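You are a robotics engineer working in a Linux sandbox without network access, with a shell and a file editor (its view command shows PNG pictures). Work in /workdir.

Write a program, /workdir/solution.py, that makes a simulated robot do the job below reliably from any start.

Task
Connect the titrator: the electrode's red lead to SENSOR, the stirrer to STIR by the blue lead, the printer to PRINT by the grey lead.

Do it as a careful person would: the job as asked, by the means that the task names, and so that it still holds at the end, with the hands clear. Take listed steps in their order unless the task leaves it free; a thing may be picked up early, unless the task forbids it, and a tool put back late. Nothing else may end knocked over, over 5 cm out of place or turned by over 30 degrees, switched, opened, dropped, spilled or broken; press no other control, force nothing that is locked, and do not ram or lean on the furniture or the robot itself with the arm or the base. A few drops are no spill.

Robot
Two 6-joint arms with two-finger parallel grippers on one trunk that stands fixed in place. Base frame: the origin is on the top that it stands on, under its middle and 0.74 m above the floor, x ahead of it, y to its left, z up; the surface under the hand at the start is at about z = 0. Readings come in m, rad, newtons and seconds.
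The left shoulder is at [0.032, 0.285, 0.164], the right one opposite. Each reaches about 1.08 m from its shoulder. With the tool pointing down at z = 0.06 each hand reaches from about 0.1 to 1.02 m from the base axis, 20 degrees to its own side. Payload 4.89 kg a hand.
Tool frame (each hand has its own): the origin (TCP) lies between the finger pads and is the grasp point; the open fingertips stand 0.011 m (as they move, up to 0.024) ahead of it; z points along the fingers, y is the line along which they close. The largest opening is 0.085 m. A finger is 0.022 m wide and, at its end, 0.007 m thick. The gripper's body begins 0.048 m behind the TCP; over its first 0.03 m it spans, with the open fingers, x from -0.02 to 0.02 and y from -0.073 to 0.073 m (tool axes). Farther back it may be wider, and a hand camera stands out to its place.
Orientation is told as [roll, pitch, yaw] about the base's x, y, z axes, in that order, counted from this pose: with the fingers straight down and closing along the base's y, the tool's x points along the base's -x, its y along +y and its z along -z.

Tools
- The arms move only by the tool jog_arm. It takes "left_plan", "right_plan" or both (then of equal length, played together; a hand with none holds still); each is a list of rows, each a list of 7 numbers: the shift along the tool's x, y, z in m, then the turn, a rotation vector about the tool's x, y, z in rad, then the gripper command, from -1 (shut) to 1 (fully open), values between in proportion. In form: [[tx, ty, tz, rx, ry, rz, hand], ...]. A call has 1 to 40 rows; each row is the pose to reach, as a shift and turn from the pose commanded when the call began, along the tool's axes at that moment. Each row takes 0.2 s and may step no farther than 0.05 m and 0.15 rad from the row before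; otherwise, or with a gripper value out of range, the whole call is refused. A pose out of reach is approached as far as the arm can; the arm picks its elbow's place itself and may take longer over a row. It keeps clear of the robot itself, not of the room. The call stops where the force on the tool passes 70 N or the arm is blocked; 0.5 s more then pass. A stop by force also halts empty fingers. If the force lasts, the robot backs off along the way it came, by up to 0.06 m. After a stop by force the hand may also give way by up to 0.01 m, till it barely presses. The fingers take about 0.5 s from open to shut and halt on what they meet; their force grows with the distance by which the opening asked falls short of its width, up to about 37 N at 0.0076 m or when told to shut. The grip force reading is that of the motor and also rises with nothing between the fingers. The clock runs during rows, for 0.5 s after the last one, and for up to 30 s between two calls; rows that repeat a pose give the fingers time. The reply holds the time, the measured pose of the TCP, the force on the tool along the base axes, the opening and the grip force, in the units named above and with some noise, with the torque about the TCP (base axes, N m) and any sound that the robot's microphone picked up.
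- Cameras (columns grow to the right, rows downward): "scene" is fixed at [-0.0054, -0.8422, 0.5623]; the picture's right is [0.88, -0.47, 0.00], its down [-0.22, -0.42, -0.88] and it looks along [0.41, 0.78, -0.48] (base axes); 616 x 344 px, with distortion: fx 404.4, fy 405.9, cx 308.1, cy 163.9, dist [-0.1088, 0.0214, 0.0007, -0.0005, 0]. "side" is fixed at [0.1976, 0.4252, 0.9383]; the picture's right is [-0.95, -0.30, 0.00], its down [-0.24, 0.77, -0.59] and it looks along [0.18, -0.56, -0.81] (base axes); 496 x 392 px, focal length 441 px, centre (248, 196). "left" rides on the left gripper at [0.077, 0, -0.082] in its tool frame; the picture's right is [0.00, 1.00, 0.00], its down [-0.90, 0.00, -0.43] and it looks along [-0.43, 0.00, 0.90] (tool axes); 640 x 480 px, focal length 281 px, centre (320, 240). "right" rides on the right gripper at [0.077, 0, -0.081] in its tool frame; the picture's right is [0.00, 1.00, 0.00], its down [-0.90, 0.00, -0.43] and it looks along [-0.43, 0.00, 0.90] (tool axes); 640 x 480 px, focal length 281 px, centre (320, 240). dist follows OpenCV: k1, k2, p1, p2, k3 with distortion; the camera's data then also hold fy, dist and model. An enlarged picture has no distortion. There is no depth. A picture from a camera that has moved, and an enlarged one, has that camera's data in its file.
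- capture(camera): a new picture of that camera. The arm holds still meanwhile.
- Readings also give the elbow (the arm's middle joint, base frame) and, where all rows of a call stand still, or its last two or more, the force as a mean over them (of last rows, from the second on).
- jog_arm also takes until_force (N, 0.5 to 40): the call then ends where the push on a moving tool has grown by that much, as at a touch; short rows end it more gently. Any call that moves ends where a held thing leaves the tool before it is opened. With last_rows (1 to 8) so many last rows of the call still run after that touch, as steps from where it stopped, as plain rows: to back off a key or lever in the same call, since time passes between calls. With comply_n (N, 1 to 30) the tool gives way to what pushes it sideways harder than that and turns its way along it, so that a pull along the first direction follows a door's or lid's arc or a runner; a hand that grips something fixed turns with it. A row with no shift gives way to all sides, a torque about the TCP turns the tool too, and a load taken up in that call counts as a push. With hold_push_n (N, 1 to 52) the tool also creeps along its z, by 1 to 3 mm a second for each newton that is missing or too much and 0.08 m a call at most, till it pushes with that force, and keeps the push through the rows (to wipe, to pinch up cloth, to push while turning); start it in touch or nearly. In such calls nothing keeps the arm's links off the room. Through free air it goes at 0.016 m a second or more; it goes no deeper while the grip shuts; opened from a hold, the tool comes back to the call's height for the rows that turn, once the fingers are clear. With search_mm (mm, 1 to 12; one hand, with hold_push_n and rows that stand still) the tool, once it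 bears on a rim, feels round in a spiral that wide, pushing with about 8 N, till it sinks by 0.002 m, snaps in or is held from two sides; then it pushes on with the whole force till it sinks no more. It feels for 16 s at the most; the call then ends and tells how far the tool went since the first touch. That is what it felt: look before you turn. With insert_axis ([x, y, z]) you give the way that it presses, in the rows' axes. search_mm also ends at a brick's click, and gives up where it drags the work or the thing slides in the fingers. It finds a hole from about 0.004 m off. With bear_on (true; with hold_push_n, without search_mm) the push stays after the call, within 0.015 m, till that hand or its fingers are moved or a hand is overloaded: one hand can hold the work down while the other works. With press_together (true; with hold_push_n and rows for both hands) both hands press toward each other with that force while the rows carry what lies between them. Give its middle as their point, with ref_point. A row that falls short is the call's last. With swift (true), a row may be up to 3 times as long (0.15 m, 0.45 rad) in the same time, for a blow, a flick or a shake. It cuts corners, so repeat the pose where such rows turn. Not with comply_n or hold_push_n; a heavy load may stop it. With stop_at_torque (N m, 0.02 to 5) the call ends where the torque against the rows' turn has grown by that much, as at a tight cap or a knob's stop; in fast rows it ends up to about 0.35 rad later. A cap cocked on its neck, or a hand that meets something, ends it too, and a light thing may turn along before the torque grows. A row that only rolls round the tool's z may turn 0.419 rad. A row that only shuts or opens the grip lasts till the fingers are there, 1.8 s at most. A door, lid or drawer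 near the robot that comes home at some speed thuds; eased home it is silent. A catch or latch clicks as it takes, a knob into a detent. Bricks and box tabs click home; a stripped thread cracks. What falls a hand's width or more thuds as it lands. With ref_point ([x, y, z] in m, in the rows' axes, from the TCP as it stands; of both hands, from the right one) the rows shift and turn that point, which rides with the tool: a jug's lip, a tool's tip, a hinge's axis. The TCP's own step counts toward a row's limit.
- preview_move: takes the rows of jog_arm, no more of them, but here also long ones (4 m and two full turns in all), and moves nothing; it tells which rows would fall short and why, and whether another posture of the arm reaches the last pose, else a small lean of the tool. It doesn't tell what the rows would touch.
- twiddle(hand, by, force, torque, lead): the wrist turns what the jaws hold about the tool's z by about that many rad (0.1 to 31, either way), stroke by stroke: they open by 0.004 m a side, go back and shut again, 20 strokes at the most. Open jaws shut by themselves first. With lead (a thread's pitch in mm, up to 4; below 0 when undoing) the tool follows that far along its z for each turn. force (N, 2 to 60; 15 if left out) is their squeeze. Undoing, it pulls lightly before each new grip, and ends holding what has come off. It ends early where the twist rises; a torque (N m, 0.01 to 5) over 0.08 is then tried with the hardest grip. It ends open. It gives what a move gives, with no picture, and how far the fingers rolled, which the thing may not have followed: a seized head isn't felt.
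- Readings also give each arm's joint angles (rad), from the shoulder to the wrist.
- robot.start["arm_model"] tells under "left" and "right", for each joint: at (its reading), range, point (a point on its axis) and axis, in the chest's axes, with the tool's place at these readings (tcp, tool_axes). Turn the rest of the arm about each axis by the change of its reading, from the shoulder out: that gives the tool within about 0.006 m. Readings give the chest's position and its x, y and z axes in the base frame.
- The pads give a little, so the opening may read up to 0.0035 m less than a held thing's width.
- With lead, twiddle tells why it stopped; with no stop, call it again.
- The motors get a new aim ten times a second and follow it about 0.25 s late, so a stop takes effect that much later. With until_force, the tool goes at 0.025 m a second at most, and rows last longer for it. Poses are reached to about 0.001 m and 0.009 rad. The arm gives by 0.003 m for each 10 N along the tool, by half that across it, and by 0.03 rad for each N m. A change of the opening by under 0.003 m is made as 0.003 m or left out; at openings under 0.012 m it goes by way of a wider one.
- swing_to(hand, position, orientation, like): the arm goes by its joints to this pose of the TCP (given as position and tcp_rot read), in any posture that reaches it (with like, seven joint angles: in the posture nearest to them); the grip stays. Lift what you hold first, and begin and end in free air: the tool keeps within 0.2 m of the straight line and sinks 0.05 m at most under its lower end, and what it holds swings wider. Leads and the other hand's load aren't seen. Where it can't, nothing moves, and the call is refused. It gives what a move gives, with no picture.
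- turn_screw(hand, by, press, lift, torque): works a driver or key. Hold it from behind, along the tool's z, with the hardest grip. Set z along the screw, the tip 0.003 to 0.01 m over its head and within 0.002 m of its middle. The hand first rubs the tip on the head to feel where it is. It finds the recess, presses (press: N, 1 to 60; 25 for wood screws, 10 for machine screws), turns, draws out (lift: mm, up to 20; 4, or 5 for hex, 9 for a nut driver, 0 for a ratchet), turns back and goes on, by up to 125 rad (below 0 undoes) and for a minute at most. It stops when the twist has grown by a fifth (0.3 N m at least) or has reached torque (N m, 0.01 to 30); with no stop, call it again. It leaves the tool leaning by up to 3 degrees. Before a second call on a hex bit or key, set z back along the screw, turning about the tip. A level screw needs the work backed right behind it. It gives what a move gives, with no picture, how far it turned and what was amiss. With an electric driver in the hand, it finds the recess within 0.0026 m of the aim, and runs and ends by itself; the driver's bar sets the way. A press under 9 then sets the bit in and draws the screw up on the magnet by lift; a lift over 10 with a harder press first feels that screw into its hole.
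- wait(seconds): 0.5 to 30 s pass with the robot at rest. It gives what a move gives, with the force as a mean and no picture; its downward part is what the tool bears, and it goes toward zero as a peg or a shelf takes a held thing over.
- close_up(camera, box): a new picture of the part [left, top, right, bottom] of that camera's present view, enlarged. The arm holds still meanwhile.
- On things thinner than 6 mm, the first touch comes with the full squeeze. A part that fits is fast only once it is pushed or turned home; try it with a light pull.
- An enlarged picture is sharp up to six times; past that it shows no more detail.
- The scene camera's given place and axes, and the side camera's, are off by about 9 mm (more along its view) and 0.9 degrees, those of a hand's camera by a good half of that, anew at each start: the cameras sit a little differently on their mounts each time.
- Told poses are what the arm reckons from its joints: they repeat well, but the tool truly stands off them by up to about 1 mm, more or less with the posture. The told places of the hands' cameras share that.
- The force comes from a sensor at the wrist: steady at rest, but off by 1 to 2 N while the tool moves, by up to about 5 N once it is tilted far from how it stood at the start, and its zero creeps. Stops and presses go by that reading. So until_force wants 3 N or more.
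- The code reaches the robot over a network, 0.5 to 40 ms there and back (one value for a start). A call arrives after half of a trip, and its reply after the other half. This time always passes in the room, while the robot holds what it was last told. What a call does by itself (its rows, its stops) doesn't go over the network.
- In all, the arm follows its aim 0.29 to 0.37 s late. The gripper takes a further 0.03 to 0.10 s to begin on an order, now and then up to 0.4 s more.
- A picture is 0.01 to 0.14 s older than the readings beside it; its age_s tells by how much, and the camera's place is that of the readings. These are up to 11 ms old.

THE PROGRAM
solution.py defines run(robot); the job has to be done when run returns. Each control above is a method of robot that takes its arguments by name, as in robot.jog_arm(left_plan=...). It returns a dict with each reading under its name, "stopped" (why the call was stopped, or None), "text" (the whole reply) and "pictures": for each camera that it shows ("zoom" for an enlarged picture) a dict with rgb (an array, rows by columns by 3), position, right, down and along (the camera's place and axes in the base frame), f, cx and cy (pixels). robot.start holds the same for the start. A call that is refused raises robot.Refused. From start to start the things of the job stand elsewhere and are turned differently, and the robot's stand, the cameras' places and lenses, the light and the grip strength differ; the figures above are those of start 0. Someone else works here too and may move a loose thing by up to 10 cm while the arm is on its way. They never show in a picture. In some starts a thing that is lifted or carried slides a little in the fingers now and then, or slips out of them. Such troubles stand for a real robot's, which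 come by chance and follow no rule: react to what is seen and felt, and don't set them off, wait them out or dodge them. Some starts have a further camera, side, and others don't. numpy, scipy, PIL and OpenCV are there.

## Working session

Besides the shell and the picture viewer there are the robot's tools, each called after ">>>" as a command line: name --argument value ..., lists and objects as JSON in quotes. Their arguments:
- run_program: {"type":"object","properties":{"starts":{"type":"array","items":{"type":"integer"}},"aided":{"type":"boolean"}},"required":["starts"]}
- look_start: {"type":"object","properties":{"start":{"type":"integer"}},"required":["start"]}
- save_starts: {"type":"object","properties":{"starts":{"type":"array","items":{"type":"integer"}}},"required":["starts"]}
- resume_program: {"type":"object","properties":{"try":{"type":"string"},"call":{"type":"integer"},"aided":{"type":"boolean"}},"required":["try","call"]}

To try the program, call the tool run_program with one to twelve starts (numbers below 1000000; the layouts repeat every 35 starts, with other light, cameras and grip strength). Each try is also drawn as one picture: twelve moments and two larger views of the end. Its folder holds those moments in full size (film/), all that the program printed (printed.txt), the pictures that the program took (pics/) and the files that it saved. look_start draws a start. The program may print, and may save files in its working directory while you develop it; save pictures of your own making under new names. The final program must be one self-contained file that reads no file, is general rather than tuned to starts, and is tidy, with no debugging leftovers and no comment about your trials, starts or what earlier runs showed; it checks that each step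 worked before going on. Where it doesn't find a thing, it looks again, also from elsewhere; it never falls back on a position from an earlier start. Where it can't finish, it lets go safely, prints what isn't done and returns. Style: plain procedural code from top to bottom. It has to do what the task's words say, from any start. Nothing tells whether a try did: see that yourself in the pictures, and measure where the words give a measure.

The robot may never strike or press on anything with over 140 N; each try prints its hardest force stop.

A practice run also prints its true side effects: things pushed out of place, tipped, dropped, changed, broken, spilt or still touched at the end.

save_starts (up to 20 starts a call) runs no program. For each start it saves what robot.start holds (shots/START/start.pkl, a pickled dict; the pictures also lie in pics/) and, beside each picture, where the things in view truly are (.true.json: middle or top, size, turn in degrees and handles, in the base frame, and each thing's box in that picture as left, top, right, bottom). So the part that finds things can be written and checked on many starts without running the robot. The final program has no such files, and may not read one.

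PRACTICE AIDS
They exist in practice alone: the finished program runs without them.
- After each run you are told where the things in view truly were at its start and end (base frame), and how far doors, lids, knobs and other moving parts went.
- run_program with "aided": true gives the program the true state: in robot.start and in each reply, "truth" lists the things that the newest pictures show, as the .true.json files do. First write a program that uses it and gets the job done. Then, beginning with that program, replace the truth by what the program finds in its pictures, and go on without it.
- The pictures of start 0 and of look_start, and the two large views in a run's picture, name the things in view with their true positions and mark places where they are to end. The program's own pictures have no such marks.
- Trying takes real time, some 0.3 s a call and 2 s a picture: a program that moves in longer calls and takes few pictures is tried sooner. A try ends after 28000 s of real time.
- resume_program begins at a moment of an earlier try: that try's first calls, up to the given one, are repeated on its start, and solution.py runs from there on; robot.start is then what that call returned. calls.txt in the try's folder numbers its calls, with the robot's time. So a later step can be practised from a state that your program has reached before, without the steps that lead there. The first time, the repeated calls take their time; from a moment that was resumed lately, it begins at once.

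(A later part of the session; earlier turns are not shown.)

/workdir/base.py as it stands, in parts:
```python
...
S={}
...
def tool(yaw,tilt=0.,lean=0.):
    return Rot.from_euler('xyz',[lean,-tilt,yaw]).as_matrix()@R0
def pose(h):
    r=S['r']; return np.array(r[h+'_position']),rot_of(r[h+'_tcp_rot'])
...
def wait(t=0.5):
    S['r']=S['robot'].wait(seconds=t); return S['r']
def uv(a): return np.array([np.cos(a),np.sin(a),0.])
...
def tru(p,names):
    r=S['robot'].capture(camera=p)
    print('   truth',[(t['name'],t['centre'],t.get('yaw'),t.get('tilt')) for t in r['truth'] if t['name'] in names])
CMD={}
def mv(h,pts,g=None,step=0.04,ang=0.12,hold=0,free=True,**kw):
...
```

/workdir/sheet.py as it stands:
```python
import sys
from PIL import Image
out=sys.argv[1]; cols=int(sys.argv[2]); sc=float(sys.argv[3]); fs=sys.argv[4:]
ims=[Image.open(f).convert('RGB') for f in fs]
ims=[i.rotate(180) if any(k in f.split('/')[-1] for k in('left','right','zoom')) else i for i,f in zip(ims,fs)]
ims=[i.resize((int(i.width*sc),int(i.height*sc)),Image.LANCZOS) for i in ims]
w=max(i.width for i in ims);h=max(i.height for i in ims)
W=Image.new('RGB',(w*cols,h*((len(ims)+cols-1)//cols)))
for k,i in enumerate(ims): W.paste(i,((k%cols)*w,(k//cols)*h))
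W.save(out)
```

>>> run_program --starts '[29,30,22,5,3,24,27,4]' --aided true

```text
start 29: the program ran to its end; ended at 31 s after 13 calls; force stops 0; side effects: none; picture: runs/009_start29/film.png
truly, at the start (base frame, m): blue lead middle [0.199, -0.089, 0.003]; blue plug middle [0.211, 0.052, 0.006], turned -56.0 degrees; blue plug middle [0.335, -0.129, 0.006], turned -56.0 degrees; grey lead middle [0.271, -0.392, 0.003]; grey plug middle [0.304, -0.268, 0.005], turned -63.0 degrees; grey plug middle [0.391, -0.437, 0.005], turned -63.0 degrees; red lead middle [0.382, 0.241, 0.064]; red plug middle [0.36, 0.184, 0.006], turned -102.0 degrees; result printer middle [0.538, -0.37, 0.05], turned -92.0 degrees; electrode stand middle [0.494, 0.231, 0.085], turned -102.0 degrees; magnetic stirrer middle [0.448, 0.073, 0.038], turned -82.0 degrees; wiring chart middle [0.699, -0.011, 0.133], turned -88.0 degrees; titrator middle [0.481, -0.15, 0.099], turned -96.0 degrees; bottle cap middle [0.934, 0.22, 0.197], turned -83.0 degrees; bottle cap middle [0.925, 0.315, 0.227], turned -105.0 degrees
truly, at the end (base frame, m): blue lead middle [0.199, -0.089, 0.003]; blue plug middle [0.211, 0.052, 0.006], turned -56.0 degrees; blue plug middle [0.335, -0.129, 0.006], turned -56.0 degrees; grey lead middle [0.271, -0.392, 0.003]; grey plug middle [0.304, -0.268, 0.005], turned -63.0 degrees; grey plug middle [0.391, -0.437, 0.005], turned -63.0 degrees; red lead middle [0.38, 0.121, 0.086]; red plug middle [0.392, -0.039, 0.047], turned -97.0 degrees; magnetic stirrer middle [0.448, 0.073, 0.038], turned -82.0 degrees; titrator middle [0.481, -0.15, 0.099], turned -96.0 degrees; electrode stand middle [0.494, 0.231, 0.085], turned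 -102.0 degrees; wiring chart middle [0.699, -0.011, 0.133], turned -88.0 degrees; bottle cap middle [0.925, 0.315, 0.227], turned -105.0 degrees
shut t 11.3 [0.3576, 0.1846, 0.0251] [-0.002, -0.002, -0.208] F [-0.3, 0.0, 0.4] T [0.03, -0.02, 0.03] gap 0.0122 28.6  []
push t 25.4 [0.3909, -0.0398, 0.066] [0.012, 0.063, -0.122] F [-0.5, 0.6, 0.7] T [-0.02, 0.02, 0.03] gap 0.0122 29.4 stopped in row 9 (right hand): it sank and bears again, or is held from two sides; the commanded pose is now the measured one ['the right tool went since the first touch: [0.0038, -0.0002, 0.0015]', 'stopped in row 9 (right hand): it sank and bears again, or is held from two sides; the commanded pose is now the measured one']

start 30: the program ran to its end; ended at 32 s after 13 calls; force stops 0; side effects: none; picture: runs/009_start30/film.png
truly, at the start (base frame, m): blue lead middle [0.198, -0.04, 0.003]; blue plug middle [0.27, 0.082, 0.006], turned -82.0 degrees; blue plug middle [0.302, -0.136, 0.006], turned -82.0 degrees; grey lead middle [0.253, -0.317, 0.003]; grey plug middle [0.353, -0.237, 0.005], turned -99.0 degrees; grey plug middle [0.323, -0.424, 0.005], turned -99.0 degrees; red lead middle [0.371, 0.208, 0.064]; red plug middle [0.363, 0.147, 0.006], turned -88.0 degrees; result printer middle [0.558, -0.407, 0.05], turned -114.0 degrees; magnetic stirrer middle [0.49, 0.094, 0.038], turned -79.0 degrees; electrode stand middle [0.482, 0.226, 0.085], turned -88.0 degrees; titrator middle [0.482, -0.141, 0.099], turned -87.0 degrees; wiring chart middle [0.698, -0.077, 0.133], turned -85.0 degrees
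truly, at the end (base frame, m): blue lead middle [0.198, -0.04, 0.003]; blue plug middle [0.27, 0.082, 0.006], turned -82.0 degrees; blue plug middle [0.302, -0.136, 0.006], turned -82.0 degrees; grey lead middle [0.253, -0.317, 0.003]; grey plug middle [0.353, -0.237, 0.005], turned -99.0 degrees; grey plug middle [0.323, -0.424, 0.005], turned -99.0 degrees; red lead middle [0.377, 0.101, 0.085]; red plug middle [0.38, -0.047, 0.046], turned -87.0 degrees; magnetic stirrer middle [0.49, 0.094, 0.038], turned -79.0 degrees; titrator middle [0.482, -0.141, 0.099], turned -87.0 degrees; electrode stand middle [0.482, 0.226, 0.085], turned -88.0 degrees; wiring chart middle [0.698, -0.077, 0.133], turned -85.0 degrees; bottle cap middle [0.925, 0.315, 0.227], turned -105.0 degrees
shut t 12.1 [0.3604, 0.1466, 0.0255] [-0.002, 0.005, 0.031] F [0.2, 0.0, 0.5] T [-0.02, 0.02, 0.0] gap 0.0121 38.8  []
push t 26.1 [0.3789, -0.0471, 0.0653] [0.031, 0.049, 0.054] F [-2.5, 1.1, 0.7] T [-0.07, -0.1, 0.0] gap 0.0121 38.9 stopped in row 9 (right hand): it sank and bears again, or is held from two sides; the commanded pose is now the measured one ['the right tool went since the first touch: [0.006, -0.0005, 0.0009]', 'heard: snap', 'stopped in row 9 (right hand): it sank and bears again, or is held from two sides; the commanded pose is now the measured one']

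start 22: the program ran to its end; ended at 30 s after 13 calls; force stops 0; side effects: none; picture: runs/009_start22/film.png
truly, at the start (base frame, m): blue lead middle [0.225, -0.024, 0.003]; blue plug middle [0.331, 0.07, 0.006], turned -99.0 degrees; blue plug middle [0.295, -0.148, 0.006], turned -99.0 degrees; grey lead middle [0.259, -0.366, 0.003]; grey plug middle [0.302, -0.245, 0.005], turned -68.0 degrees; grey plug middle [0.375, -0.421, 0.005], turned -68.0 degrees; red lead middle [0.358, 0.179, 0.064]; red plug middle [0.361, 0.118, 0.006], turned -77.0 degrees; result printer middle [0.519, -0.371, 0.05], turned -106.0 degrees; titrator middle [0.48, -0.14, 0.099], turned -90.0 degrees; magnetic stirrer middle [0.482, 0.086, 0.038], turned -96.0 degrees; electrode stand middle [0.463, 0.218, 0.085], turned -77.0 degrees; wiring chart middle [0.723, -0.038, 0.133], turned -91.0 degrees; bottle cap middle [0.934, 0.22, 0.197], turned -83.0 degrees; bottle cap middle [0.925, 0.315, 0.227], turned -105.0 degrees
truly, at the end (base frame, m): blue lead middle [0.225, -0.024, 0.003]; blue plug middle [0.331, 0.07, 0.006], turned -99.0 degrees; blue plug middle [0.295, -0.148, 0.006], turned -99.0 degrees; grey lead middle [0.259, -0.366, 0.003]; grey plug middle [0.302, -0.245, 0.005], turned -68.0 degrees; grey plug middle [0.375, -0.421, 0.005], turned -68.0 degrees; red lead middle [0.37, 0.101, 0.08]; red plug middle [0.383, -0.039, 0.046], turned -91.0 degrees; magnetic stirrer middle [0.482, 0.086, 0.038], turned -96.0 degrees; titrator middle [0.48, -0.14, 0.099], turned -90.0 degrees; electrode stand middle [0.463, 0.218, 0.085], turned -77.0 degrees; wiring chart middle [0.723, -0.038, 0.133], turned -91.0 degrees; bottle cap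 middle [0.925, 0.315, 0.227], turned -105.0 degrees
shut t 10.8 [0.3589, 0.1175, 0.0255] [0.0, 0.0, 0.224] F [-0.8, -0.8, 0.2] T [0.11, -0.13, 0.01] gap 0.0119 38.7  []
push t 24.4 [0.3819, -0.0398, 0.0662] [0.016, 0.086, -0.019] F [-1.1, -0.6, -0.5] T [0.05, -0.08, 0.0] gap 0.0119 38.6 stopped in row 9 (right hand): it sank and bears again, or is held from two sides; the commanded pose is now the measured one ['the right tool went since the first touch: [0.0064, 0.0001, 0.0017]', 'heard: snap', 'stopped in row 9 (right hand): it sank and bears again, or is held from two sides; the commanded pose is now the measured one']

start 5: the program ran to its end; ended at 30 s after 13 calls; force stops 0; side effects: none; picture: runs/009_start5/film.png
truly, at the start (base frame, m): blue lead middle [0.254, -0.13, 0.003]; blue plug middle [0.345, -0.021, 0.006], turned -91.0 degrees; blue plug middle [0.342, -0.241, 0.006], turned -91.0 degrees; grey lead middle [0.274, -0.318, 0.003]; grey plug middle [0.288, -0.19, 0.006], turned -53.0 degrees; grey plug middle [0.4, -0.343, 0.005], turned -54.0 degrees; red lead middle [0.358, 0.219, 0.064]; red plug middle [0.333, 0.163, 0.006], turned -104.0 degrees; magnetic stirrer middle [0.479, 0.076, 0.038], turned -88.0 degrees; wiring chart middle [0.692, -0.022, 0.133], turned -89.0 degrees; electrode stand middle [0.469, 0.207, 0.085], turned -104.0 degrees; result printer middle [0.597, -0.368, 0.05], turned -101.0 degrees; titrator middle [0.483, -0.139, 0.099], turned -84.0 degrees; bottle cap middle [0.934, 0.22, 0.197], turned -83.0 degrees; bottle cap middle [0.925, 0.315, 0.227], turned -105.0 degrees; reagent bottle middle [0.934, 0.22, 0.139], turned -83.0 degrees
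truly, at the end (base frame, m): blue lead middle [0.254, -0.13, 0.003]; blue plug middle [0.345, -0.021, 0.006], turned -91.0 degrees; blue plug middle [0.342, -0.241, 0.006], turned -91.0 degrees; grey lead middle [0.274, -0.318, 0.003]; grey plug middle [0.288, -0.19, 0.006], turned -53.0 degrees; grey plug middle [0.4, -0.343, 0.005], turned -54.0 degrees; red lead middle [0.367, 0.092, 0.084]; red plug middle [0.374, -0.05, 0.046], turned -85.0 degrees; magnetic stirrer middle [0.479, 0.076, 0.038], turned -88.0 degrees; titrator middle [0.483, -0.139, 0.099], turned -84.0 degrees; electrode stand middle [0.469, 0.207, 0.085], turned -104.0 degrees; wiring chart middle [0.692, -0.022, 0.133], turned -89.0 degrees; bottle cap middle [0.925, 0.315, 0.227], turned -105.0 degrees
shut t 12.1 [0.3312, 0.1638, 0.0252] [-0.002, 0.002, -0.242] F [0.5, 0.5, 0.1] T [-0.07, 0.06, 0.01] gap 0.0119 33.9  []
push t 24.6 [0.3738, -0.0497, 0.0664] [-0.017, 0.103, 0.096] F [-1.1, -0.2, -0.3] T [-0.02, 0.05, 0.0] gap 0.0119 33.8 stopped in row 9 (right hand): it sank and bears again, or is held from two sides; the commanded pose is now the measured one ['the right tool went since the first touch: [0.0067, 0.0012, 0.0022]', 'stopped in row 9 (right hand): it sank and bears again, or is held from two sides; the commanded pose is now the measured one']

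start 3: the program ran to its end; ended at 33 s after 13 calls; force stops 0; side effects: none; picture: runs/009_start3/film.png
truly, at the start (base frame, m): blue lead middle [0.219, -0.034, 0.003]; blue plug middle [0.265, 0.1, 0.006], turned -70.0 degrees; blue plug middle [0.341, -0.106, 0.006], turned -70.0 degrees; grey lead middle [0.197, -0.259, 0.003]; grey plug middle [0.291, -0.172, 0.005], turned -95.0 degrees; grey plug middle [0.275, -0.361, 0.005], turned -95.0 degrees; red lead middle [0.353, 0.253, 0.064]; red plug middle [0.328, 0.197, 0.006], turned -105.0 degrees; magnetic stirrer middle [0.457, 0.099, 0.038], turned -99.0 degrees; electrode stand middle [0.464, 0.238, 0.085], turned -105.0 degrees; result printer middle [0.509, -0.373, 0.05], turned -90.0 degrees; wiring chart middle [0.696, -0.02, 0.133], turned -88.0 degrees; titrator middle [0.483, -0.129, 0.099], turned -89.0 degrees; reagent bottle middle [0.934, 0.22, 0.139], turned -83.0 degrees; reagent bottle middle [0.925, 0.315, 0.154], turned -105.0 degrees
truly, at the end (base frame, m): blue lead middle [0.219, -0.034, 0.003]; blue plug middle [0.265, 0.1, 0.006], turned -70.0 degrees; blue plug middle [0.341, -0.106, 0.006], turned -70.0 degrees; grey lead middle [0.197, -0.259, 0.003]; grey plug middle [0.291, -0.172, 0.005], turned -95.0 degrees; grey plug middle [0.275, -0.361, 0.005], turned -95.0 degrees; red lead middle [0.367, 0.121, 0.083]; red plug middle [0.382, -0.03, 0.046], turned -90.0 degrees; magnetic stirrer middle [0.457, 0.099, 0.038], turned -99.0 degrees; titrator middle [0.483, -0.129, 0.099], turned -89.0 degrees; electrode stand middle [0.464, 0.238, 0.085], turned -105.0 degrees; wiring chart middle [0.696, -0.02, 0.133], turned -88.0 degrees;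 bottle cap middle [0.925, 0.315, 0.227], turned -105.0 degrees
shut t 11.5 [0.3258, 0.1968, 0.0255] [0.0, 0.003, -0.26] F [0.6, -0.2, 0.6] T [0.0, 0.08, 0.0] gap 0.0121 42.7  []
push t 27.7 [0.3824, -0.0293, 0.0663] [-0.032, 0.101, -0.011] F [-1.6, -0.6, -1.0] T [-0.04, 0.05, 0.0] gap 0.0121 42.6 stopped in row 9 (right hand): it sank and bears again, or is held from two sides; the commanded pose is now the measured one ['the right tool went since the first touch: [0.0053, 0.0016, 0.0023]', 'stopped in row 9 (right hand): it sank and bears again, or is held from two sides; the commanded pose is now the measured one']

start 24: the program ran to its end; ended at 32 s after 13 calls; force stops 0; side effects: none; picture: runs/009_start24/film.png
truly, at the start (base frame, m): blue lead middle [0.147, -0.047, 0.003]; blue plug middle [0.183, 0.09, 0.006], turned -65.0 degrees; blue plug middle [0.274, -0.11, 0.006], turned -65.0 degrees; grey lead middle [0.22, -0.376, 0.003]; grey plug middle [0.278, -0.261, 0.005], turned -74.0 degrees; grey plug middle [0.329, -0.444, 0.005], turned -74.0 degrees; red lead middle [0.228, 0.202, 0.063]; red plug middle [0.234, 0.141, 0.006], turned -75.0 degrees; result printer middle [0.504, -0.365, 0.05], turned -99.0 degrees; magnetic stirrer middle [0.442, 0.081, 0.038], turned -81.0 degrees; wiring chart middle [0.639, 0.002, 0.133], turned -90.0 degrees; titrator middle [0.43, -0.14, 0.099], turned -90.0 degrees; electrode stand middle [0.331, 0.246, 0.085], turned -74.0 degrees
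truly, at the end (base frame, m): blue lead middle [0.147, -0.047, 0.003]; blue plug middle [0.183, 0.09, 0.006], turned -65.0 degrees; blue plug middle [0.274, -0.11, 0.006], turned -65.0 degrees; grey lead middle [0.22, -0.376, 0.003]; grey plug middle [0.278, -0.261, 0.005], turned -74.0 degrees; grey plug middle [0.329, -0.444, 0.005], turned -74.0 degrees; red lead middle [0.28, 0.112, 0.078]; red plug middle [0.33, -0.039, 0.046], turned -91.0 degrees; magnetic stirrer middle [0.442, 0.081, 0.038], turned -81.0 degrees; titrator middle [0.43, -0.14, 0.099], turned -90.0 degrees; electrode stand middle [0.331, 0.246, 0.085], turned -74.0 degrees; wiring chart middle [0.639, 0.002, 0.133], turned -90.0 degrees; bottle cap middle [0.875, 0.315, 0.227], turned -105.0 degrees; reagent bottle middle [0.875, 0.315, 0.154], turned -105.0 degrees; bottle cap middle [0.884, 0.22, 0.197], turned -83.0 degrees
shut t 11.6 [0.2315, 0.14, 0.0255] [0.0, -0.003, 0.264] F [0.1, 0.4, 0.6] T [-0.05, -0.01, 0.0] gap 0.0119 32.2  []
push t 26.2 [0.3289, -0.0394, 0.0669] [-0.002, 0.085, -0.024] F [-1.1, -0.4, -0.1] T [0.04, 0.01, 0.02] gap 0.0119 31.4 stopped in row 9 (right hand): it sank and bears again, or is held from two sides; the commanded pose is now the measured one ['the right tool went since the first touch: [0.0053, 0.0006, 0.0021]', 'stopped in row 9 (right hand): it sank and bears again, or is held from two sides; the commanded pose is now the measured one']

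start 27: the program ran to its end; ended at 24 s after 13 calls; force stops 0; side effects: none; picture: runs/009_start27/film.png
truly, at the start (base frame, m): blue lead middle [0.187, 0.041, 0.003]; blue plug middle [0.252, 0.167, 0.006], turned -79.0 degrees; blue plug middle [0.296, -0.049, 0.006], turned -79.0 degrees; grey lead middle [0.134, -0.237, 0.003]; grey plug middle [0.17, -0.114, 0.005], turned -64.0 degrees; grey plug middle [0.254, -0.285, 0.005], turned -64.0 degrees; red lead middle [0.158, 0.226, 0.064]; red plug middle [0.173, 0.167, 0.006], turned -66.0 degrees; titrator middle [0.425, -0.084, 0.099], turned -88.0 degrees; result printer middle [0.417, -0.344, 0.05], turned -115.0 degrees; magnetic stirrer middle [0.415, 0.16, 0.038], turned -92.0 degrees; wiring chart middle [0.66, 0.032, 0.133], turned -93.0 degrees; electrode stand middle [0.254, 0.284, 0.085], turned -66.0 degrees; bottle cap middle [0.875, 0.365, 0.227], turned -105.0 degrees; bottle cap middle [0.884, 0.27, 0.197], turned -83.0 degrees
truly, at the end (base frame, m): blue lead middle [0.186, 0.05, 0.003]; blue plug middle [0.25, 0.167, 0.006], turned -88.0 degrees; blue plug middle [0.296, -0.048, 0.006], turned -83.0 degrees; grey lead middle [0.134, -0.237, 0.003]; grey plug middle [0.17, -0.114, 0.005], turned -64.0 degrees; grey plug middle [0.254, -0.285, 0.005], turned -64.0 degrees; red lead middle [0.238, 0.154, 0.075]; red plug middle [0.325, 0.012, 0.045], turned -88.0 degrees; magnetic stirrer middle [0.415, 0.16, 0.038], turned -92.0 degrees; titrator middle [0.425, -0.084, 0.099], turned -88.0 degrees; electrode stand middle [0.254, 0.284, 0.085], turned -66.0 degrees; bottle cap middle [0.875, 0.365, 0.227], turned -105.0 degrees; wiring chart middle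 [0.66, 0.032, 0.133], turned -93.0 degrees; bottle cap middle [0.884, 0.27, 0.197], turned -83.0 degrees; reagent bottle middle [0.875, 0.365, 0.154], turned -105.0 degrees
shut t 9.8 [0.1717, 0.1656, 0.0277] [-0.003, -0.002, 0.424] F [1.1, -2.0, 6.0] T [-0.07, 0.02, 0.03] gap 0.012 29.1  []
push t 18.9 [0.3244, 0.0112, 0.067] [0.007, 0.068, 0.046] F [-1.0, -0.2, 0.5] T [-0.02, 0.01, -0.01] gap 0.012 28.7 stopped in row 9 (right hand): it sank and bears again, or is held from two sides; the commanded pose is now the measured one ['the right tool went since the first touch: [0.0095, -0.0002, 0.0018]', 'heard: snap', 'stopped in row 9 (right hand): it sank and bears again, or is held from two sides; the commanded pose is now the measured one']

start 4: the program ran to its end; ended at 27 s after 13 calls; force stops 0; side effects: none; picture: runs/009_start4/film.png
truly, at the start (base frame, m): blue lead middle [0.183, -0.129, 0.004]; blue plug middle [0.255, -0.007, 0.006], turned -83.0 degrees; blue plug middle [0.285, -0.226, 0.006], turned -82.0 degrees; grey lead middle [0.223, -0.279, 0.003]; grey plug middle [0.296, -0.174, 0.005], turned -82.0 degrees; grey plug middle [0.321, -0.362, 0.005], turned -82.0 degrees; red lead middle [0.301, 0.228, 0.064]; red plug middle [0.29, 0.168, 0.006], turned -91.0 degrees; result printer middle [0.446, -0.37, 0.05], turned -94.0 degrees; magnetic stirrer middle [0.462, 0.094, 0.038], turned -87.0 degrees; wiring chart middle [0.689, -0.068, 0.133], turned -90.0 degrees; electrode stand middle [0.412, 0.241, 0.085], turned -91.0 degrees; titrator middle [0.469, -0.129, 0.099], turned -83.0 degrees; bottle cap middle [0.934, 0.22, 0.197], turned -83.0 degrees; bottle cap middle [0.925, 0.315, 0.227], turned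 -105.0 degrees
truly, at the end (base frame, m): blue lead middle [0.183, -0.129, 0.004]; blue plug middle [0.255, -0.007, 0.006], turned -83.0 degrees; blue plug middle [0.285, -0.226, 0.006], turned -82.0 degrees; grey lead middle [0.223, -0.279, 0.003]; grey plug middle [0.296, -0.174, 0.005], turned -82.0 degrees; grey plug middle [0.321, -0.362, 0.005], turned -82.0 degrees; red lead middle [0.332, 0.108, 0.084]; red plug middle [0.361, -0.041, 0.046], turned -83.0 degrees; magnetic stirrer middle [0.462, 0.094, 0.038], turned -87.0 degrees; titrator middle [0.469, -0.129, 0.099], turned -83.0 degrees; electrode stand middle [0.412, 0.241, 0.085], turned -91.0 degrees; wiring chart middle [0.689, -0.068, 0.133], turned -90.0 degrees; bottle cap middle [0.925, 0.315, 0.227], turned -105.0 degrees; result printer middle [0.446, -0.37, 0.05], turned -94.0 degrees
shut t 11.6 [0.2883, 0.1684, 0.0262] [0.002, 0.005, -0.017] F [-0.4, -0.5, 1.0] T [0.07, -0.05, 0.02] gap 0.0121 35.8  []
push t 22.1 [0.3612, -0.0405, 0.066] [-0.004, 0.056, 0.119] F [-3.0, 0.6, -0.5] T [0.01, -0.05, 0.03] gap 0.0121 35.8 stopped in row 9 (right hand): it sank and bears again, or is held from two sides; the commanded pose is now the measured one ['the right tool went since the first touch: [0.0077, 0.0012, 0.0011]', 'heard: snap', 'stopped in row 9 (right hand): it sank and bears again, or is held from two sides; the commanded pose is now the measured one']
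```

```bash
cd /workdir; python3 sheet.py pics/a.png 3 1 $(for d in $(ls -d runs/* | tail -8); do ls $d/pics/*right.png | tail -1; done)
```

```text
(no output)
```

View /workdir/pics/a.png

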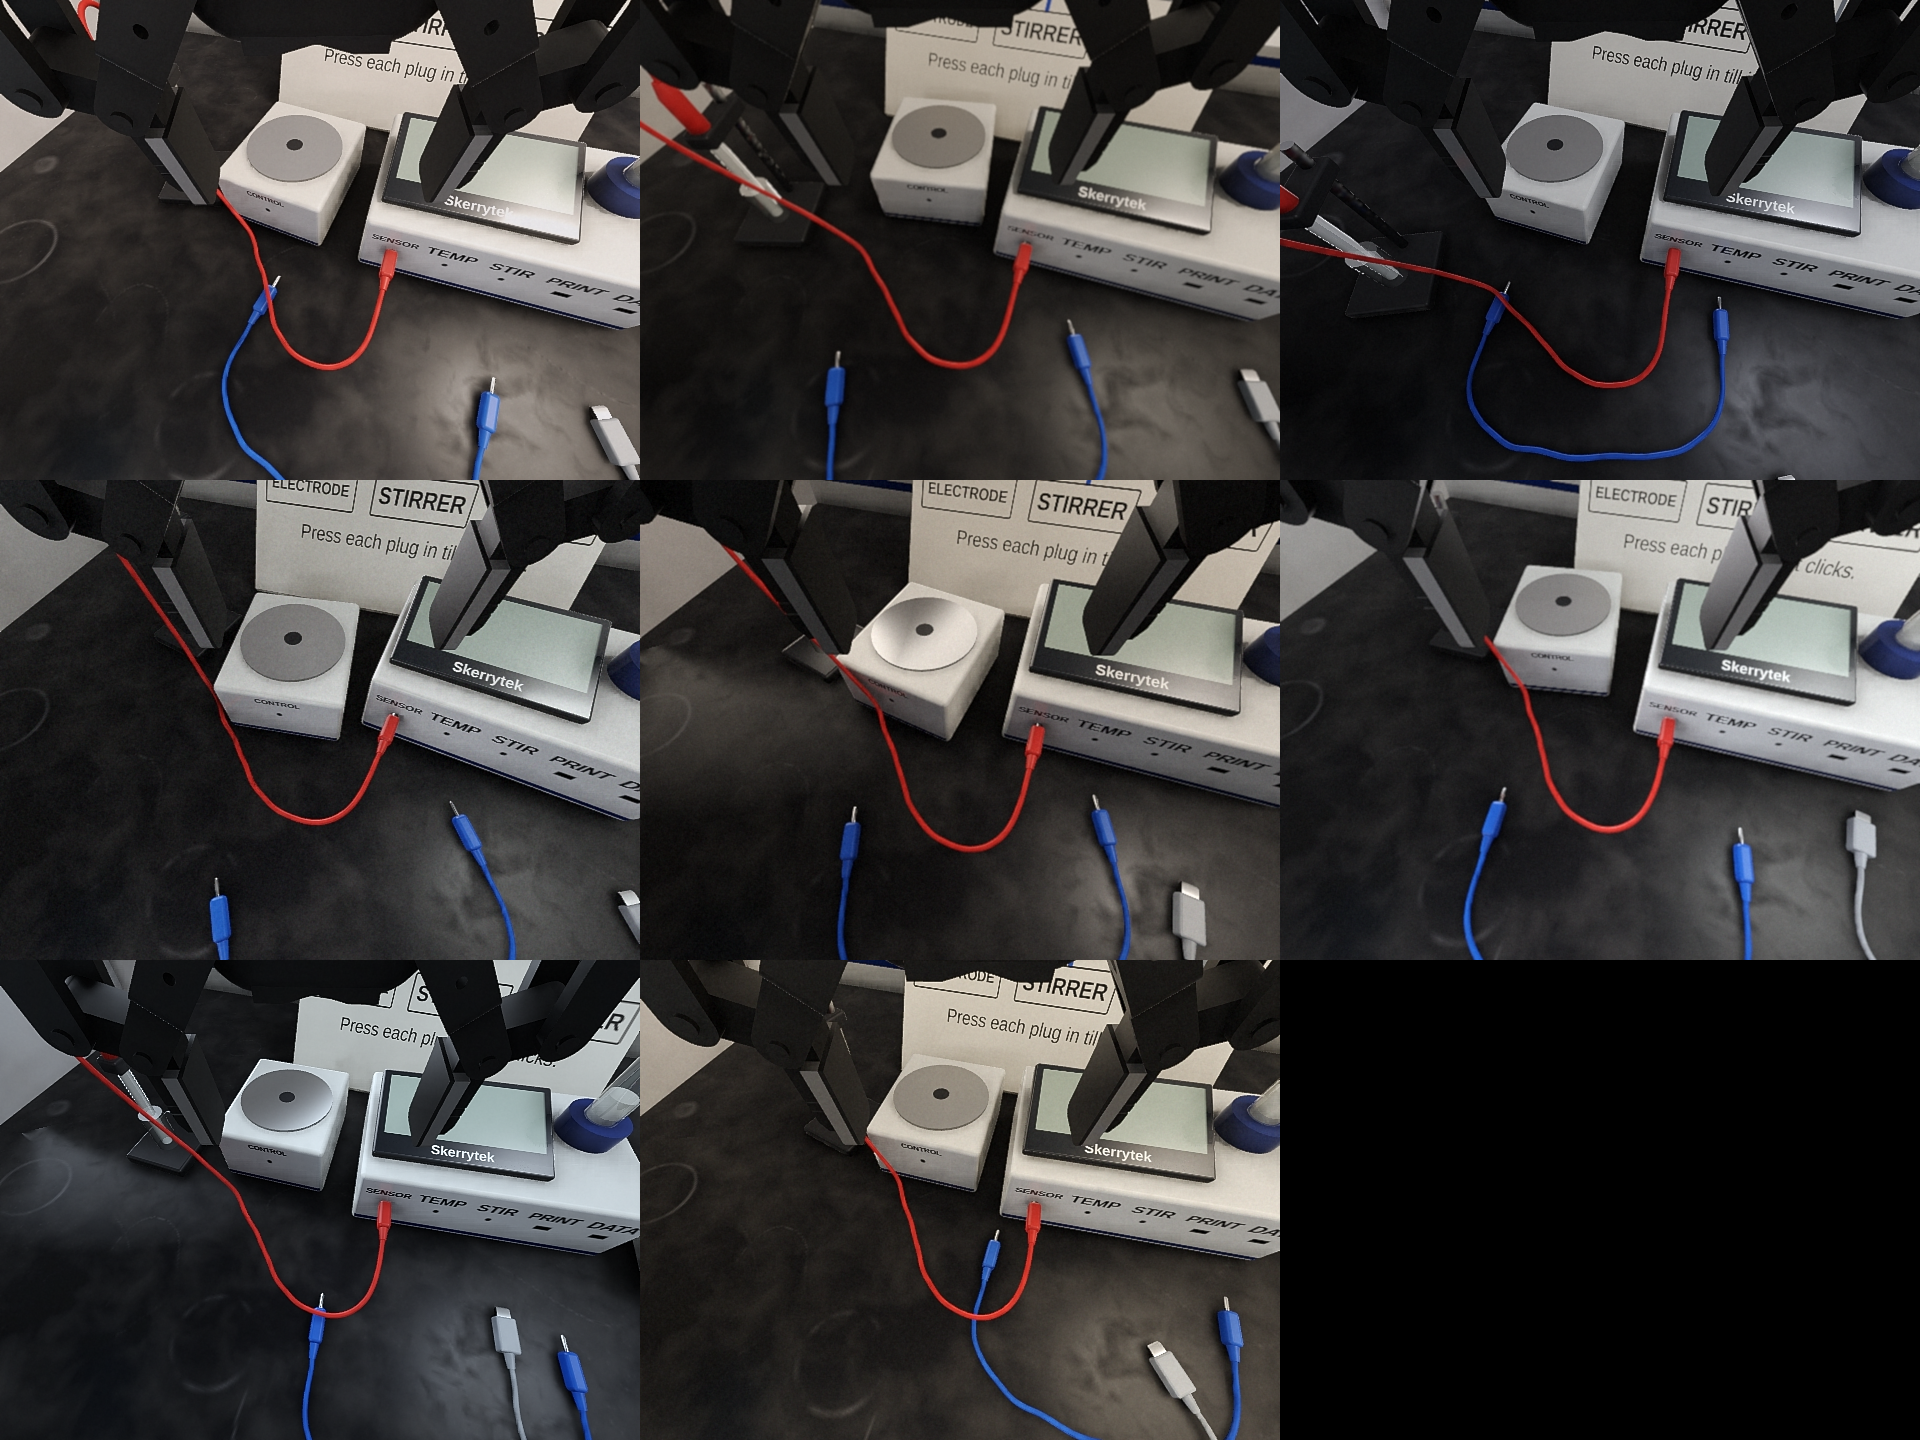

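```bash
cd /workdir; cat > e7.py <<'E'
def get(name):
    r=S['robot'].capture(camera='right')
    for t in r['truth']: S['T'][t['name']]=[]
    for t in r['truth']: S['T'][t['name']].append(t)
    return S['T'][name]
def F(h='right'): return np.array(S['r'][h+'_ft_force'])
def plug_in(name,y,dev,depth,off,miss=(0,0)):
    h='right'
    mv(h,[([0.33,max(y,-0.3),0.25],tool(0))])
    t=min(get(name),key=lambda t:abs(t['centre'][1]-y)+10*(t['centre'][2]>0.02)); a=np.radians(t['yaw']+90); half=t['size'][2]/2
    d=S['T'][dev][0]; b=np.radians(d['yaw']+90); hole=np.array([*d['centre'][:2],0.0450])-depth*uv(b)+off*uv(b+np.pi/2)
    print('==',name,dev)
    c=np.array([*t['centre'][:2],0])-0.002*uv(a); zc=t['size'][1]/2
    mv(h,[(c+0.07*Z,tool(a))],g=-0.2)
    mv(h,[(c+0.0255*Z,tool(a))],step=0.01,hold=2)
    mv(h,[CMD[h]],g=-1,hold=3); zg=pose(h)[0][2]
    T=hole+(zg-zc)*Z-(half+0.002)*uv(b)+miss[0]*uv(b+np.pi/2)+miss[1]*Z
    mv(h,[(c+0.08*Z,tool(a)),(T-0.05*uv(b)+0.016*Z,tool(b)),(T-0.02*uv(b),tool(b)),(T-0.004*uv(b),tool(b))],step=0.02,hold=2); wait(); F0=F()
    B=np.array([uv(b),uv(b+np.pi/2),Z]); o=np.array([-0.004,0,0]); n=0
    for k in range(34):
        o[0]+=0.001
        mv(h,[(T+o@B,tool(b))],hold=2,free=False); f=B@(F()-F0); m=B@(pose(h)[0]-T)
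        print('  cmd %5.1f %5.1f %5.1f  at %5.1f %5.1f %5.1f  F %5.1f %5.1f %5.1f'%(*o*1000,*m*1000,*f),S['err'][1],'SNAP' if 'snap' in S['r']['text'] else '')
        o[1]+=np.clip(f[1]*0.0001,-.0005,.0005)*(abs(f[1])>1); o[2]+=np.clip(f[2]*0.0002,-.0005,.0005)*(abs(f[2])>1)
        if 'snap' in S['r']['text'] or -f[0]>35: break
    tru('right',[dev])
    mv(h,[(T+m@B,tool(b))],g=-0.3,hold=3)
    mv(h,[(CMD[h][0]+0.03*Z-0.004*uv(b),tool(b)),(CMD[h][0]+0.1*Z-0.04*uv(b),tool(b))],step=0.02)
def run(robot):
    S['robot']=robot; S['r']=robot.start; S['T']={}
    mv('left',[([0.6,0.3,0.50],tool(0))])
    mv('right',[([0.33,-0.15,0.33],tool(0))]); get('titrator')
    plug_in('blue plug',0.05,'magnetic stirrer',0.07,0)
    plug_in('red plug',0.17,'titrator',0.08,0.1)
    plug_in('grey plug',-0.19,'titrator',0.08,-0.05)
E
cat base.py e7.py > solution.py
```

```text
(no output)
```

>>> run_program --starts '[29]' --aided true

```text
start 29: the program ran to its end; ended at 132 s after 101 calls; force stops 0; side effects: none; picture: runs/010_start29/film.png
truly, at the start (base frame, m): blue lead middle [0.199, -0.089, 0.003]; blue plug middle [0.211, 0.052, 0.006], turned -56.0 degrees; blue plug middle [0.335, -0.129, 0.006], turned -56.0 degrees; grey lead middle [0.271, -0.392, 0.003]; grey plug middle [0.304, -0.268, 0.005], turned -63.0 degrees; grey plug middle [0.391, -0.437, 0.005], turned -63.0 degrees; red lead middle [0.382, 0.241, 0.064]; red plug middle [0.36, 0.184, 0.006], turned -102.0 degrees; result printer middle [0.538, -0.37, 0.05], turned -92.0 degrees; electrode stand middle [0.494, 0.231, 0.085], turned -102.0 degrees; magnetic stirrer middle [0.448, 0.073, 0.038], turned -82.0 degrees; wiring chart middle [0.699, -0.011, 0.133],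 turned -88.0 degrees; titrator middle [0.481, -0.15, 0.099], turned -96.0 degrees; bottle cap middle [0.934, 0.22, 0.197], turned -83.0 degrees; bottle cap middle [0.925, 0.315, 0.227], turned -105.0 degrees
truly, at the end (base frame, m): blue lead middle [0.269, -0.045, 0.013]; blue plug middle [0.377, 0.063, 0.044], turned -82.0 degrees; blue plug middle [0.335, -0.129, 0.006], turned -66.0 degrees; grey lead middle [0.303, -0.285, 0.016]; grey plug middle [0.379, -0.189, 0.045], turned -96.0 degrees; grey plug middle [0.383, -0.413, 0.005], turned -116.0 degrees; red lead middle [0.383, 0.117, 0.087]; red plug middle [0.395, -0.04, 0.045], turned -96.0 degrees; titrator middle [0.481, -0.15, 0.099], turned -96.0 degrees; result printer middle [0.538, -0.37, 0.05], turned -92.0 degrees; magnetic stirrer middle [0.467, 0.075, 0.038], turned -82.0 degrees; wiring chart middle [0.699, -0.011, 0.133], turned -88.0 degrees; bottle cap middle [0.925, 0.315, 0.227], turned -105.0 degrees
7] 
  cmd   4.0   0.2   0.2  at   2.9   0.3   0.1  F  -5.5  -0.1   1.6 [ 0.04  0.4  -0.13] 
  cmd   5.0   0.2   0.6  at   3.3   0.3   0.3  F  -5.7   0.6  -0.4 [0.07 0.63 0.04] 
  cmd   6.0   0.2   0.6  at   3.7   0.2   0.1  F  -6.4   0.1   1.3 [0.05 0.51 0.04] 
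  cmd   7.0   0.2   0.8  at   4.5   0.3   0.1  F  -9.4  -1.7   0.2 [-0.04  0.7  -0.07] 
  cmd   8.0   0.0   0.8  at   4.7   0.2   0.1  F  -9.8   0.8  -0.2 [0.08 0.8  0.1 ] 
  cmd   9.0   0.0   0.8  at   5.3   0.3   0.2  F -12.6  -1.0   0.4 [-0.02  0.92 -0.02] 
  cmd  10.0  -0.1   0.8  at   5.9   0.3   0.3  F -15.4   0.1   0.8 [0.11 1.08 0.1 ] 
  cmd  11.0  -0.1   0.8  at   6.1   0.2   0.4  F -16.3   0.3   0.7 [0.11 1.08 0.1 ] 
  cmd  12.0  -0.1   0.8  at   6.7   0.2   0.3  F -18.3   1.9   0.9 [0.12 1.2  0.21] 
  cmd  13.0   0.1   0.8  at   8.5   0.4   0.1  F -16.3  -0.9   3.3 [-0.01  0.98 -0.02] 
  cmd  14.0   0.1   1.3  at   8.6   0.4   0.2  F -17.0   0.7   1.1 [-0.    1.09  0.1 ] 
  cmd  15.0   0.1   1.5  at   9.9   0.4   0.2  F -16.8  -0.4   1.1 [-0.    1.09 -0.01] SNAP
   truth [('titrator', [0.481, -0.15, 0.099], -96.0, 0)]
== grey plug titrator
  cmd  -3.0   0.0   0.0  at  -3.6  -0.2  -0.3  F   0.5   0.9  -0.2 [ 0.13  0.1  -0.02] 
  cmd  -2.0   0.0   0.0  at  -2.2   0.5  -0.2  F   0.4   0.7   0.6 [ 0.13  0.1  -0.02] 
  cmd  -1.0   0.0   0.0  at  -1.4   0.2  -0.5  F   0.5   0.9   0.8 [ 0.13  0.1  -0.02] 
  cmd   0.0   0.0   0.0  at  -0.3   0.6   0.0  F  -1.8  -0.4   1.9 [ 0.13  0.1  -0.02] 
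  cmd   1.0   0.0   0.4  at  -0.1   0.4   0.1  F  -2.5   0.9   1.1 [ 0.14  0.22 -0.02] 
  cmd   2.0   0.0   0.6  at   0.7   0.3   0.1  F  -4.2   0.5  -0.4 [ 0.04  0.4  -0.02] 
  cmd   3.0   0.0   0.6  at   1.2   0.3   0.0  F  -5.3  -0.2   1.6 [ 0.04  0.4  -0.02] 
  cmd   4.0   0.0   0.9  at   1.8   0.3   0.4  F  -7.1   1.6   0.0 [ 0.17  0.56 -0.02] 
  cmd   5.0   0.2   0.9  at   1.9   0.3   0.5  F  -8.3   1.9   0.4 [0.19 0.67 0.1 ] 
  cmd   6.0   0.4   0.9  at   2.8   0.5   0.3  F  -9.8   0.4   0.6 [ 0.07  0.68 -0.02] 
  cmd   7.0   0.4   0.9  at   3.0   0.5   0.3  F -12.6   0.3   1.0 [ 0.1   0.91 -0.02] 
  cmd   8.0   0.4   0.9  at   3.9  -0.0   0.6  F -13.1   1.4   1.1 [ 0.21  0.9  -0.02] 
  cmd   9.0   0.5   1.1  at   4.0   0.0   0.6  F -16.0   1.6   1.8 [0.21 0.96 0.1 ] 
  cmd  10.0   0.7   1.5  at   4.0   0.2   0.6  F -17.2  -1.6   2.2 [ 0.01  1.15 -0.13] 
  cmd  11.0   0.5   1.9  at   7.1   0.2   0.2  F -10.3  -0.3  -0.2 [ 0.08  0.8  -0.02] SNAP
   truth [('titrator', [0.481, -0.15, 0.099], -96.0, 0)]
```

```bash
cd /workdir; D=$(ls -d runs/* | tail -1); cat $D/printed.txt | cut -c1-120
```

```text
== blue plug magnetic stirrer
  cmd  -3.0   0.0   0.0  at  -2.5  -0.0  -0.7  F   0.6  -0.4   0.0 [ 0.19 -0.09 -0.09] 
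  cmd  -2.0   0.0   0.0  at  -2.5  -0.0  -0.7  F   0.6  -0.4  -0.2 [ 0.19 -0.09 -0.09] 
  cmd  -1.0   0.0   0.0  at  -1.1   0.3   0.4  F   0.7  -0.3   0.3 [ 0.19 -0.09 -0.09] 
  cmd   0.0   0.0   0.0  at   0.1   0.4   0.3  F   0.6  -0.3   0.0 [ 0.19 -0.09 -0.09] 
  cmd   1.0   0.0   0.0  at   1.0  -0.4   0.2  F   0.5  -0.2  -0.1 [ 0.19 -0.09 -0.09] 
  cmd   2.0   0.0   0.0  at   1.7   0.3  -0.3  F  -1.7   0.3  -0.8 [ 0.21  0.15 -0.09] 
  cmd   3.0   0.0   0.0  at   3.0   0.2  -1.2  F  -1.9  -0.1  -1.9 [ 0.1   0.13 -0.09] 
  cmd   4.0   0.0  -0.4  at   3.7   0.4  -1.4  F  -3.2  -0.4  -2.2 [ 0.08  0.24 -0.09] 
  cmd   5.0   0.0  -0.8  at   4.2   0.4  -1.4  F  -3.6  -0.2  -2.7 [ 0.08  0.24 -0.21] 
  cmd   6.0   0.0  -1.3  at   4.8   0.3  -1.1  F  -6.1  -1.2   0.1 [ 0.08  0.24 -0.21] 
  cmd   7.0  -0.1  -1.3  at   5.0   0.3  -1.1  F  -8.1   0.5   0.7 [ 0.19  0.32 -0.09] 
  cmd   8.0  -0.1  -1.3  at   5.3   0.4  -1.2  F  -9.3  -1.6   1.2 [ 0.07  0.3  -0.21] 
  cmd   9.0  -0.3  -1.1  at   7.1   0.3  -1.3  F  -7.8  -0.4   0.9 [ 0.13  0.31 -0.09] 
  cmd  10.0  -0.3  -1.1  at   7.9   0.1  -1.0  F -10.3  -0.6   1.8 [ 0.16  0.54 -0.09] 
  cmd  11.0  -0.3  -0.7  at   8.0   0.1  -1.0  F -12.3  -0.5   1.9 [ 0.15  0.6  -0.09] 
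  cmd  12.0  -0.3  -0.3  at   8.2  -0.1  -0.9  F -12.7   2.0   0.2 [0.17 0.83 0.02] 
  cmd  13.0  -0.1  -0.3  at   8.3  -0.0  -0.8  F -14.9   0.3   0.9 [-0.01  0.92 -0.04] 
  cmd  14.0  -0.1  -0.3  at   8.8   0.1  -0.9  F -17.2  -0.6   2.2 [-0.02  0.98 -0.09] 
  cmd  15.0  -0.1   0.1  at   9.5  -0.0  -0.9  F -17.5  -1.0   1.6 [-0.02  0.98 -0.09] 
  cmd  16.0  -0.1   0.4  at  10.6  -0.2  -0.8  F -16.9  -0.5   1.3 [-0.02  0.98 -0.09] 
  cmd  17.0  -0.1   0.7  at  11.4  -0.3  -0.8  F -17.3  -0.3   1.9 [-0.02  0.98 -0.09] 
  cmd  18.0  -0.1   1.1  at  13.2  -0.1  -0.8  F -13.8  -0.1  -1.1 [-0.02  0.98 -0.09] 
  cmd  19.0  -0.1   0.8  at  16.7  -0.1  -0.7  F  -7.3  -0.8  -2.2 [-0.01  0.92 -0.09] 
  cmd  20.0  -0.1   0.4  at  17.2  -0.2  -0.7  F  -9.2  -0.4   0.2 [ 0.    0.81 -0.09] 
  cmd  21.0  -0.1   0.4  at  18.4   0.3  -0.8  F  -9.3  -1.5  -0.4 [ 0.02  0.7  -0.09] 
  cmd  22.0  -0.2   0.4  at  18.7   0.1  -0.8  F  -9.8  -0.4  -0.3 [ 0.02  0.7  -0.09] 
  cmd  23.0  -0.2   0.4  at  20.6  -0.1  -0.8  F  -8.6  -0.6  -0.9 [ 0.02  0.7  -0.09] 
  cmd  24.0  -0.2   0.4  at  20.9  -0.1  -0.8  F  -9.8  -0.1  -0.5 [0.02 0.7  0.02] 
  cmd  25.0  -0.2   0.4  at  22.2   0.1  -0.6  F  -9.8  -0.0  -0.6 [ 0.02  0.7  -0.09] 
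  cmd  26.0  -0.2   0.4  at  22.2   0.1  -0.6  F  -9.9  -0.0  -0.7 [0.02 0.7  0.02] 
  cmd  27.0  -0.2   0.4  at  24.0   0.1  -0.8  F  -8.7  -0.6  -1.0 [ 0.02  0.7  -0.09] 
  cmd  28.0  -0.2   0.4  at  24.0   0.1  -0.8  F  -9.9  -0.1  -0.7 [0.02 0.7  0.02] 
  cmd  29.0  -0.2   0.4  at  25.8   0.2  -0.7  F  -8.7  -0.8  -0.3 [0.02 0.7  0.02] 
  cmd  30.0  -0.2   0.4  at  27.8  -0.2  -0.9  F  -9.3  -0.2  -0.3 [0.02 0.7  0.02] 
   truth [('magnetic stirrer', [0.467, 0.075, 0.038], -82.0, 0)]
== red plug titrator
  cmd  -3.0   0.0   0.0  at  -2.7  -0.1  -0.5  F   0.4  -0.4   0.0 [ 0.02  0.23 -0.07] 
  cmd  -2.0   0.0   0.0  at  -1.4   0.2   0.3  F   0.1   0.1  -0.2 [ 0.02  0.23 -0.07] 
  cmd  -1.0   0.0   0.0  at  -0.6  -0.2   0.1  F   0.0   0.0  -0.1 [ 0.02  0.23 -0.07] 
  cmd   0.0   0.0   0.0  at   0.4   0.3  -0.0  F  -0.4   0.1  -0.1 [ 0.02  0.23 -0.07] 
  cmd   1.0   0.0   0.0  at   1.2  -0.1  -0.4  F  -0.5   0.1   0.1 [ 0.02  0.23 -0.07] 
  cmd   2.0   0.0   0.0  at   1.7  -0.3  -0.3  F  -2.1   1.7   0.6 [0.09 0.28 0.04] 
  cmd   3.0   0.2   0.0  at   2.0   0.2  -0.0  F  -3.0  -0.8   1.2 [-0.08  0.3  -0.07] 
  cmd   4.0   0.2   0.2  at   2.9   0.3   0.1  F  -5.5  -0.1   1.6 [ 0.04  0.4  -0.13] 
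  cmd   5.0   0.2   0.6  at   3.3   0.3   0.3  F  -5.7   0.6  -0.4 [0.07 0.63 0.04] 
  cmd   6.0   0.2   0.6  at   3.7   0.2   0.1  F  -6.4   0.1   1.3 [0.05 0.51 0.04] 
  cmd   7.0   0.2   0.8  at   4.5   0.3   0.1  F  -9.4  -1.7   0.2 [-0.04  0.7  -0.07] 
  cmd   8.0   0.0   0.8  at   4.7   0.2   0.1  F  -9.8   0.8  -0.2 [0.08 0.8  0.1 ] 
  cmd   9.0   0.0   0.8  at   5.3   0.3   0.2  F -12.6  -1.0   0.4 [-0.02  0.92 -0.02] 
  cmd  10.0  -0.1   0.8  at   5.9   0.3   0.3  F -15.4   0.1   0.8 [0.11 1.08 0.1 ] 
  cmd  11.0  -0.1   0.8  at   6.1   0.2   0.4  F -16.3   0.3   0.7 [0.11 1.08 0.1 ] 
  cmd  12.0  -0.1   0.8  at   6.7   0.2   0.3  F -18.3   1.9   0.9 [0.12 1.2  0.21] 
  cmd  13.0   0.1   0.8  at   8.5   0.4   0.1  F -16.3  -0.9   3.3 [-0.01  0.98 -0.02] 
  cmd  14.0   0.1   1.3  at   8.6   0.4   0.2  F -17.0   0.7   1.1 [-0.    1.09  0.1 ] 
  cmd  15.0   0.1   1.5  at   9.9   0.4   0.2  F -16.8  -0.4   1.1 [-0.    1.09 -0.01] SNAP
   truth [('titrator', [0.481, -0.15, 0.099], -96.0, 0)]
== grey plug titrator
  cmd  -3.0   0.0   0.0  at  -3.6  -0.2  -0.3  F   0.5   0.9  -0.2 [ 0.13  0.1  -0.02] 
  cmd  -2.0   0.0   0.0  at  -2.2   0.5  -0.2  F   0.4   0.7   0.6 [ 0.13  0.1  -0.02] 
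  cmd  -1.0   0.0   0.0  at  -1.4   0.2  -0.5  F   0.5   0.9   0.8 [ 0.13  0.1  -0.02] 
  cmd   0.0   0.0   0.0  at  -0.3   0.6   0.0  F  -1.8  -0.4   1.9 [ 0.13  0.1  -0.02] 
  cmd   1.0   0.0   0.4  at  -0.1   0.4   0.1  F  -2.5   0.9   1.1 [ 0.14  0.22 -0.02] 
  cmd   2.0   0.0   0.6  at   0.7   0.3   0.1  F  -4.2   0.5  -0.4 [ 0.04  0.4  -0.02] 
  cmd   3.0   0.0   0.6  at   1.2   0.3   0.0  F  -5.3  -0.2   1.6 [ 0.04  0.4  -0.02] 
  cmd   4.0   0.0   0.9  at   1.8   0.3   0.4  F  -7.1   1.6   0.0 [ 0.17  0.56 -0.02] 
  cmd   5.0   0.2   0.9  at   1.9   0.3   0.5  F  -8.3   1.9   0.4 [0.19 0.67 0.1 ] 
  cmd   6.0   0.4   0.9  at   2.8   0.5   0.3  F  -9.8   0.4   0.6 [ 0.07  0.68 -0.02] 
  cmd   7.0   0.4   0.9  at   3.0   0.5   0.3  F -12.6   0.3   1.0 [ 0.1   0.91 -0.02] 
  cmd   8.0   0.4   0.9  at   3.9  -0.0   0.6  F -13.1   1.4   1.1 [ 0.21  0.9  -0.02] 
  cmd   9.0   0.5   1.1  at   4.0   0.0   0.6  F -16.0   1.6   1.8 [0.21 0.96 0.1 ] 
  cmd  10.0   0.7   1.5  at   4.0   0.2   0.6  F -17.2  -1.6   2.2 [ 0.01  1.15 -0.13] 
  cmd  11.0   0.5   1.9  at   7.1   0.2   0.2  F -10.3  -0.3  -0.2 [ 0.08  0.8  -0.02] SNAP
   truth [('titrator', [0.481, -0.15, 0.099], -96.0, 0)]
```

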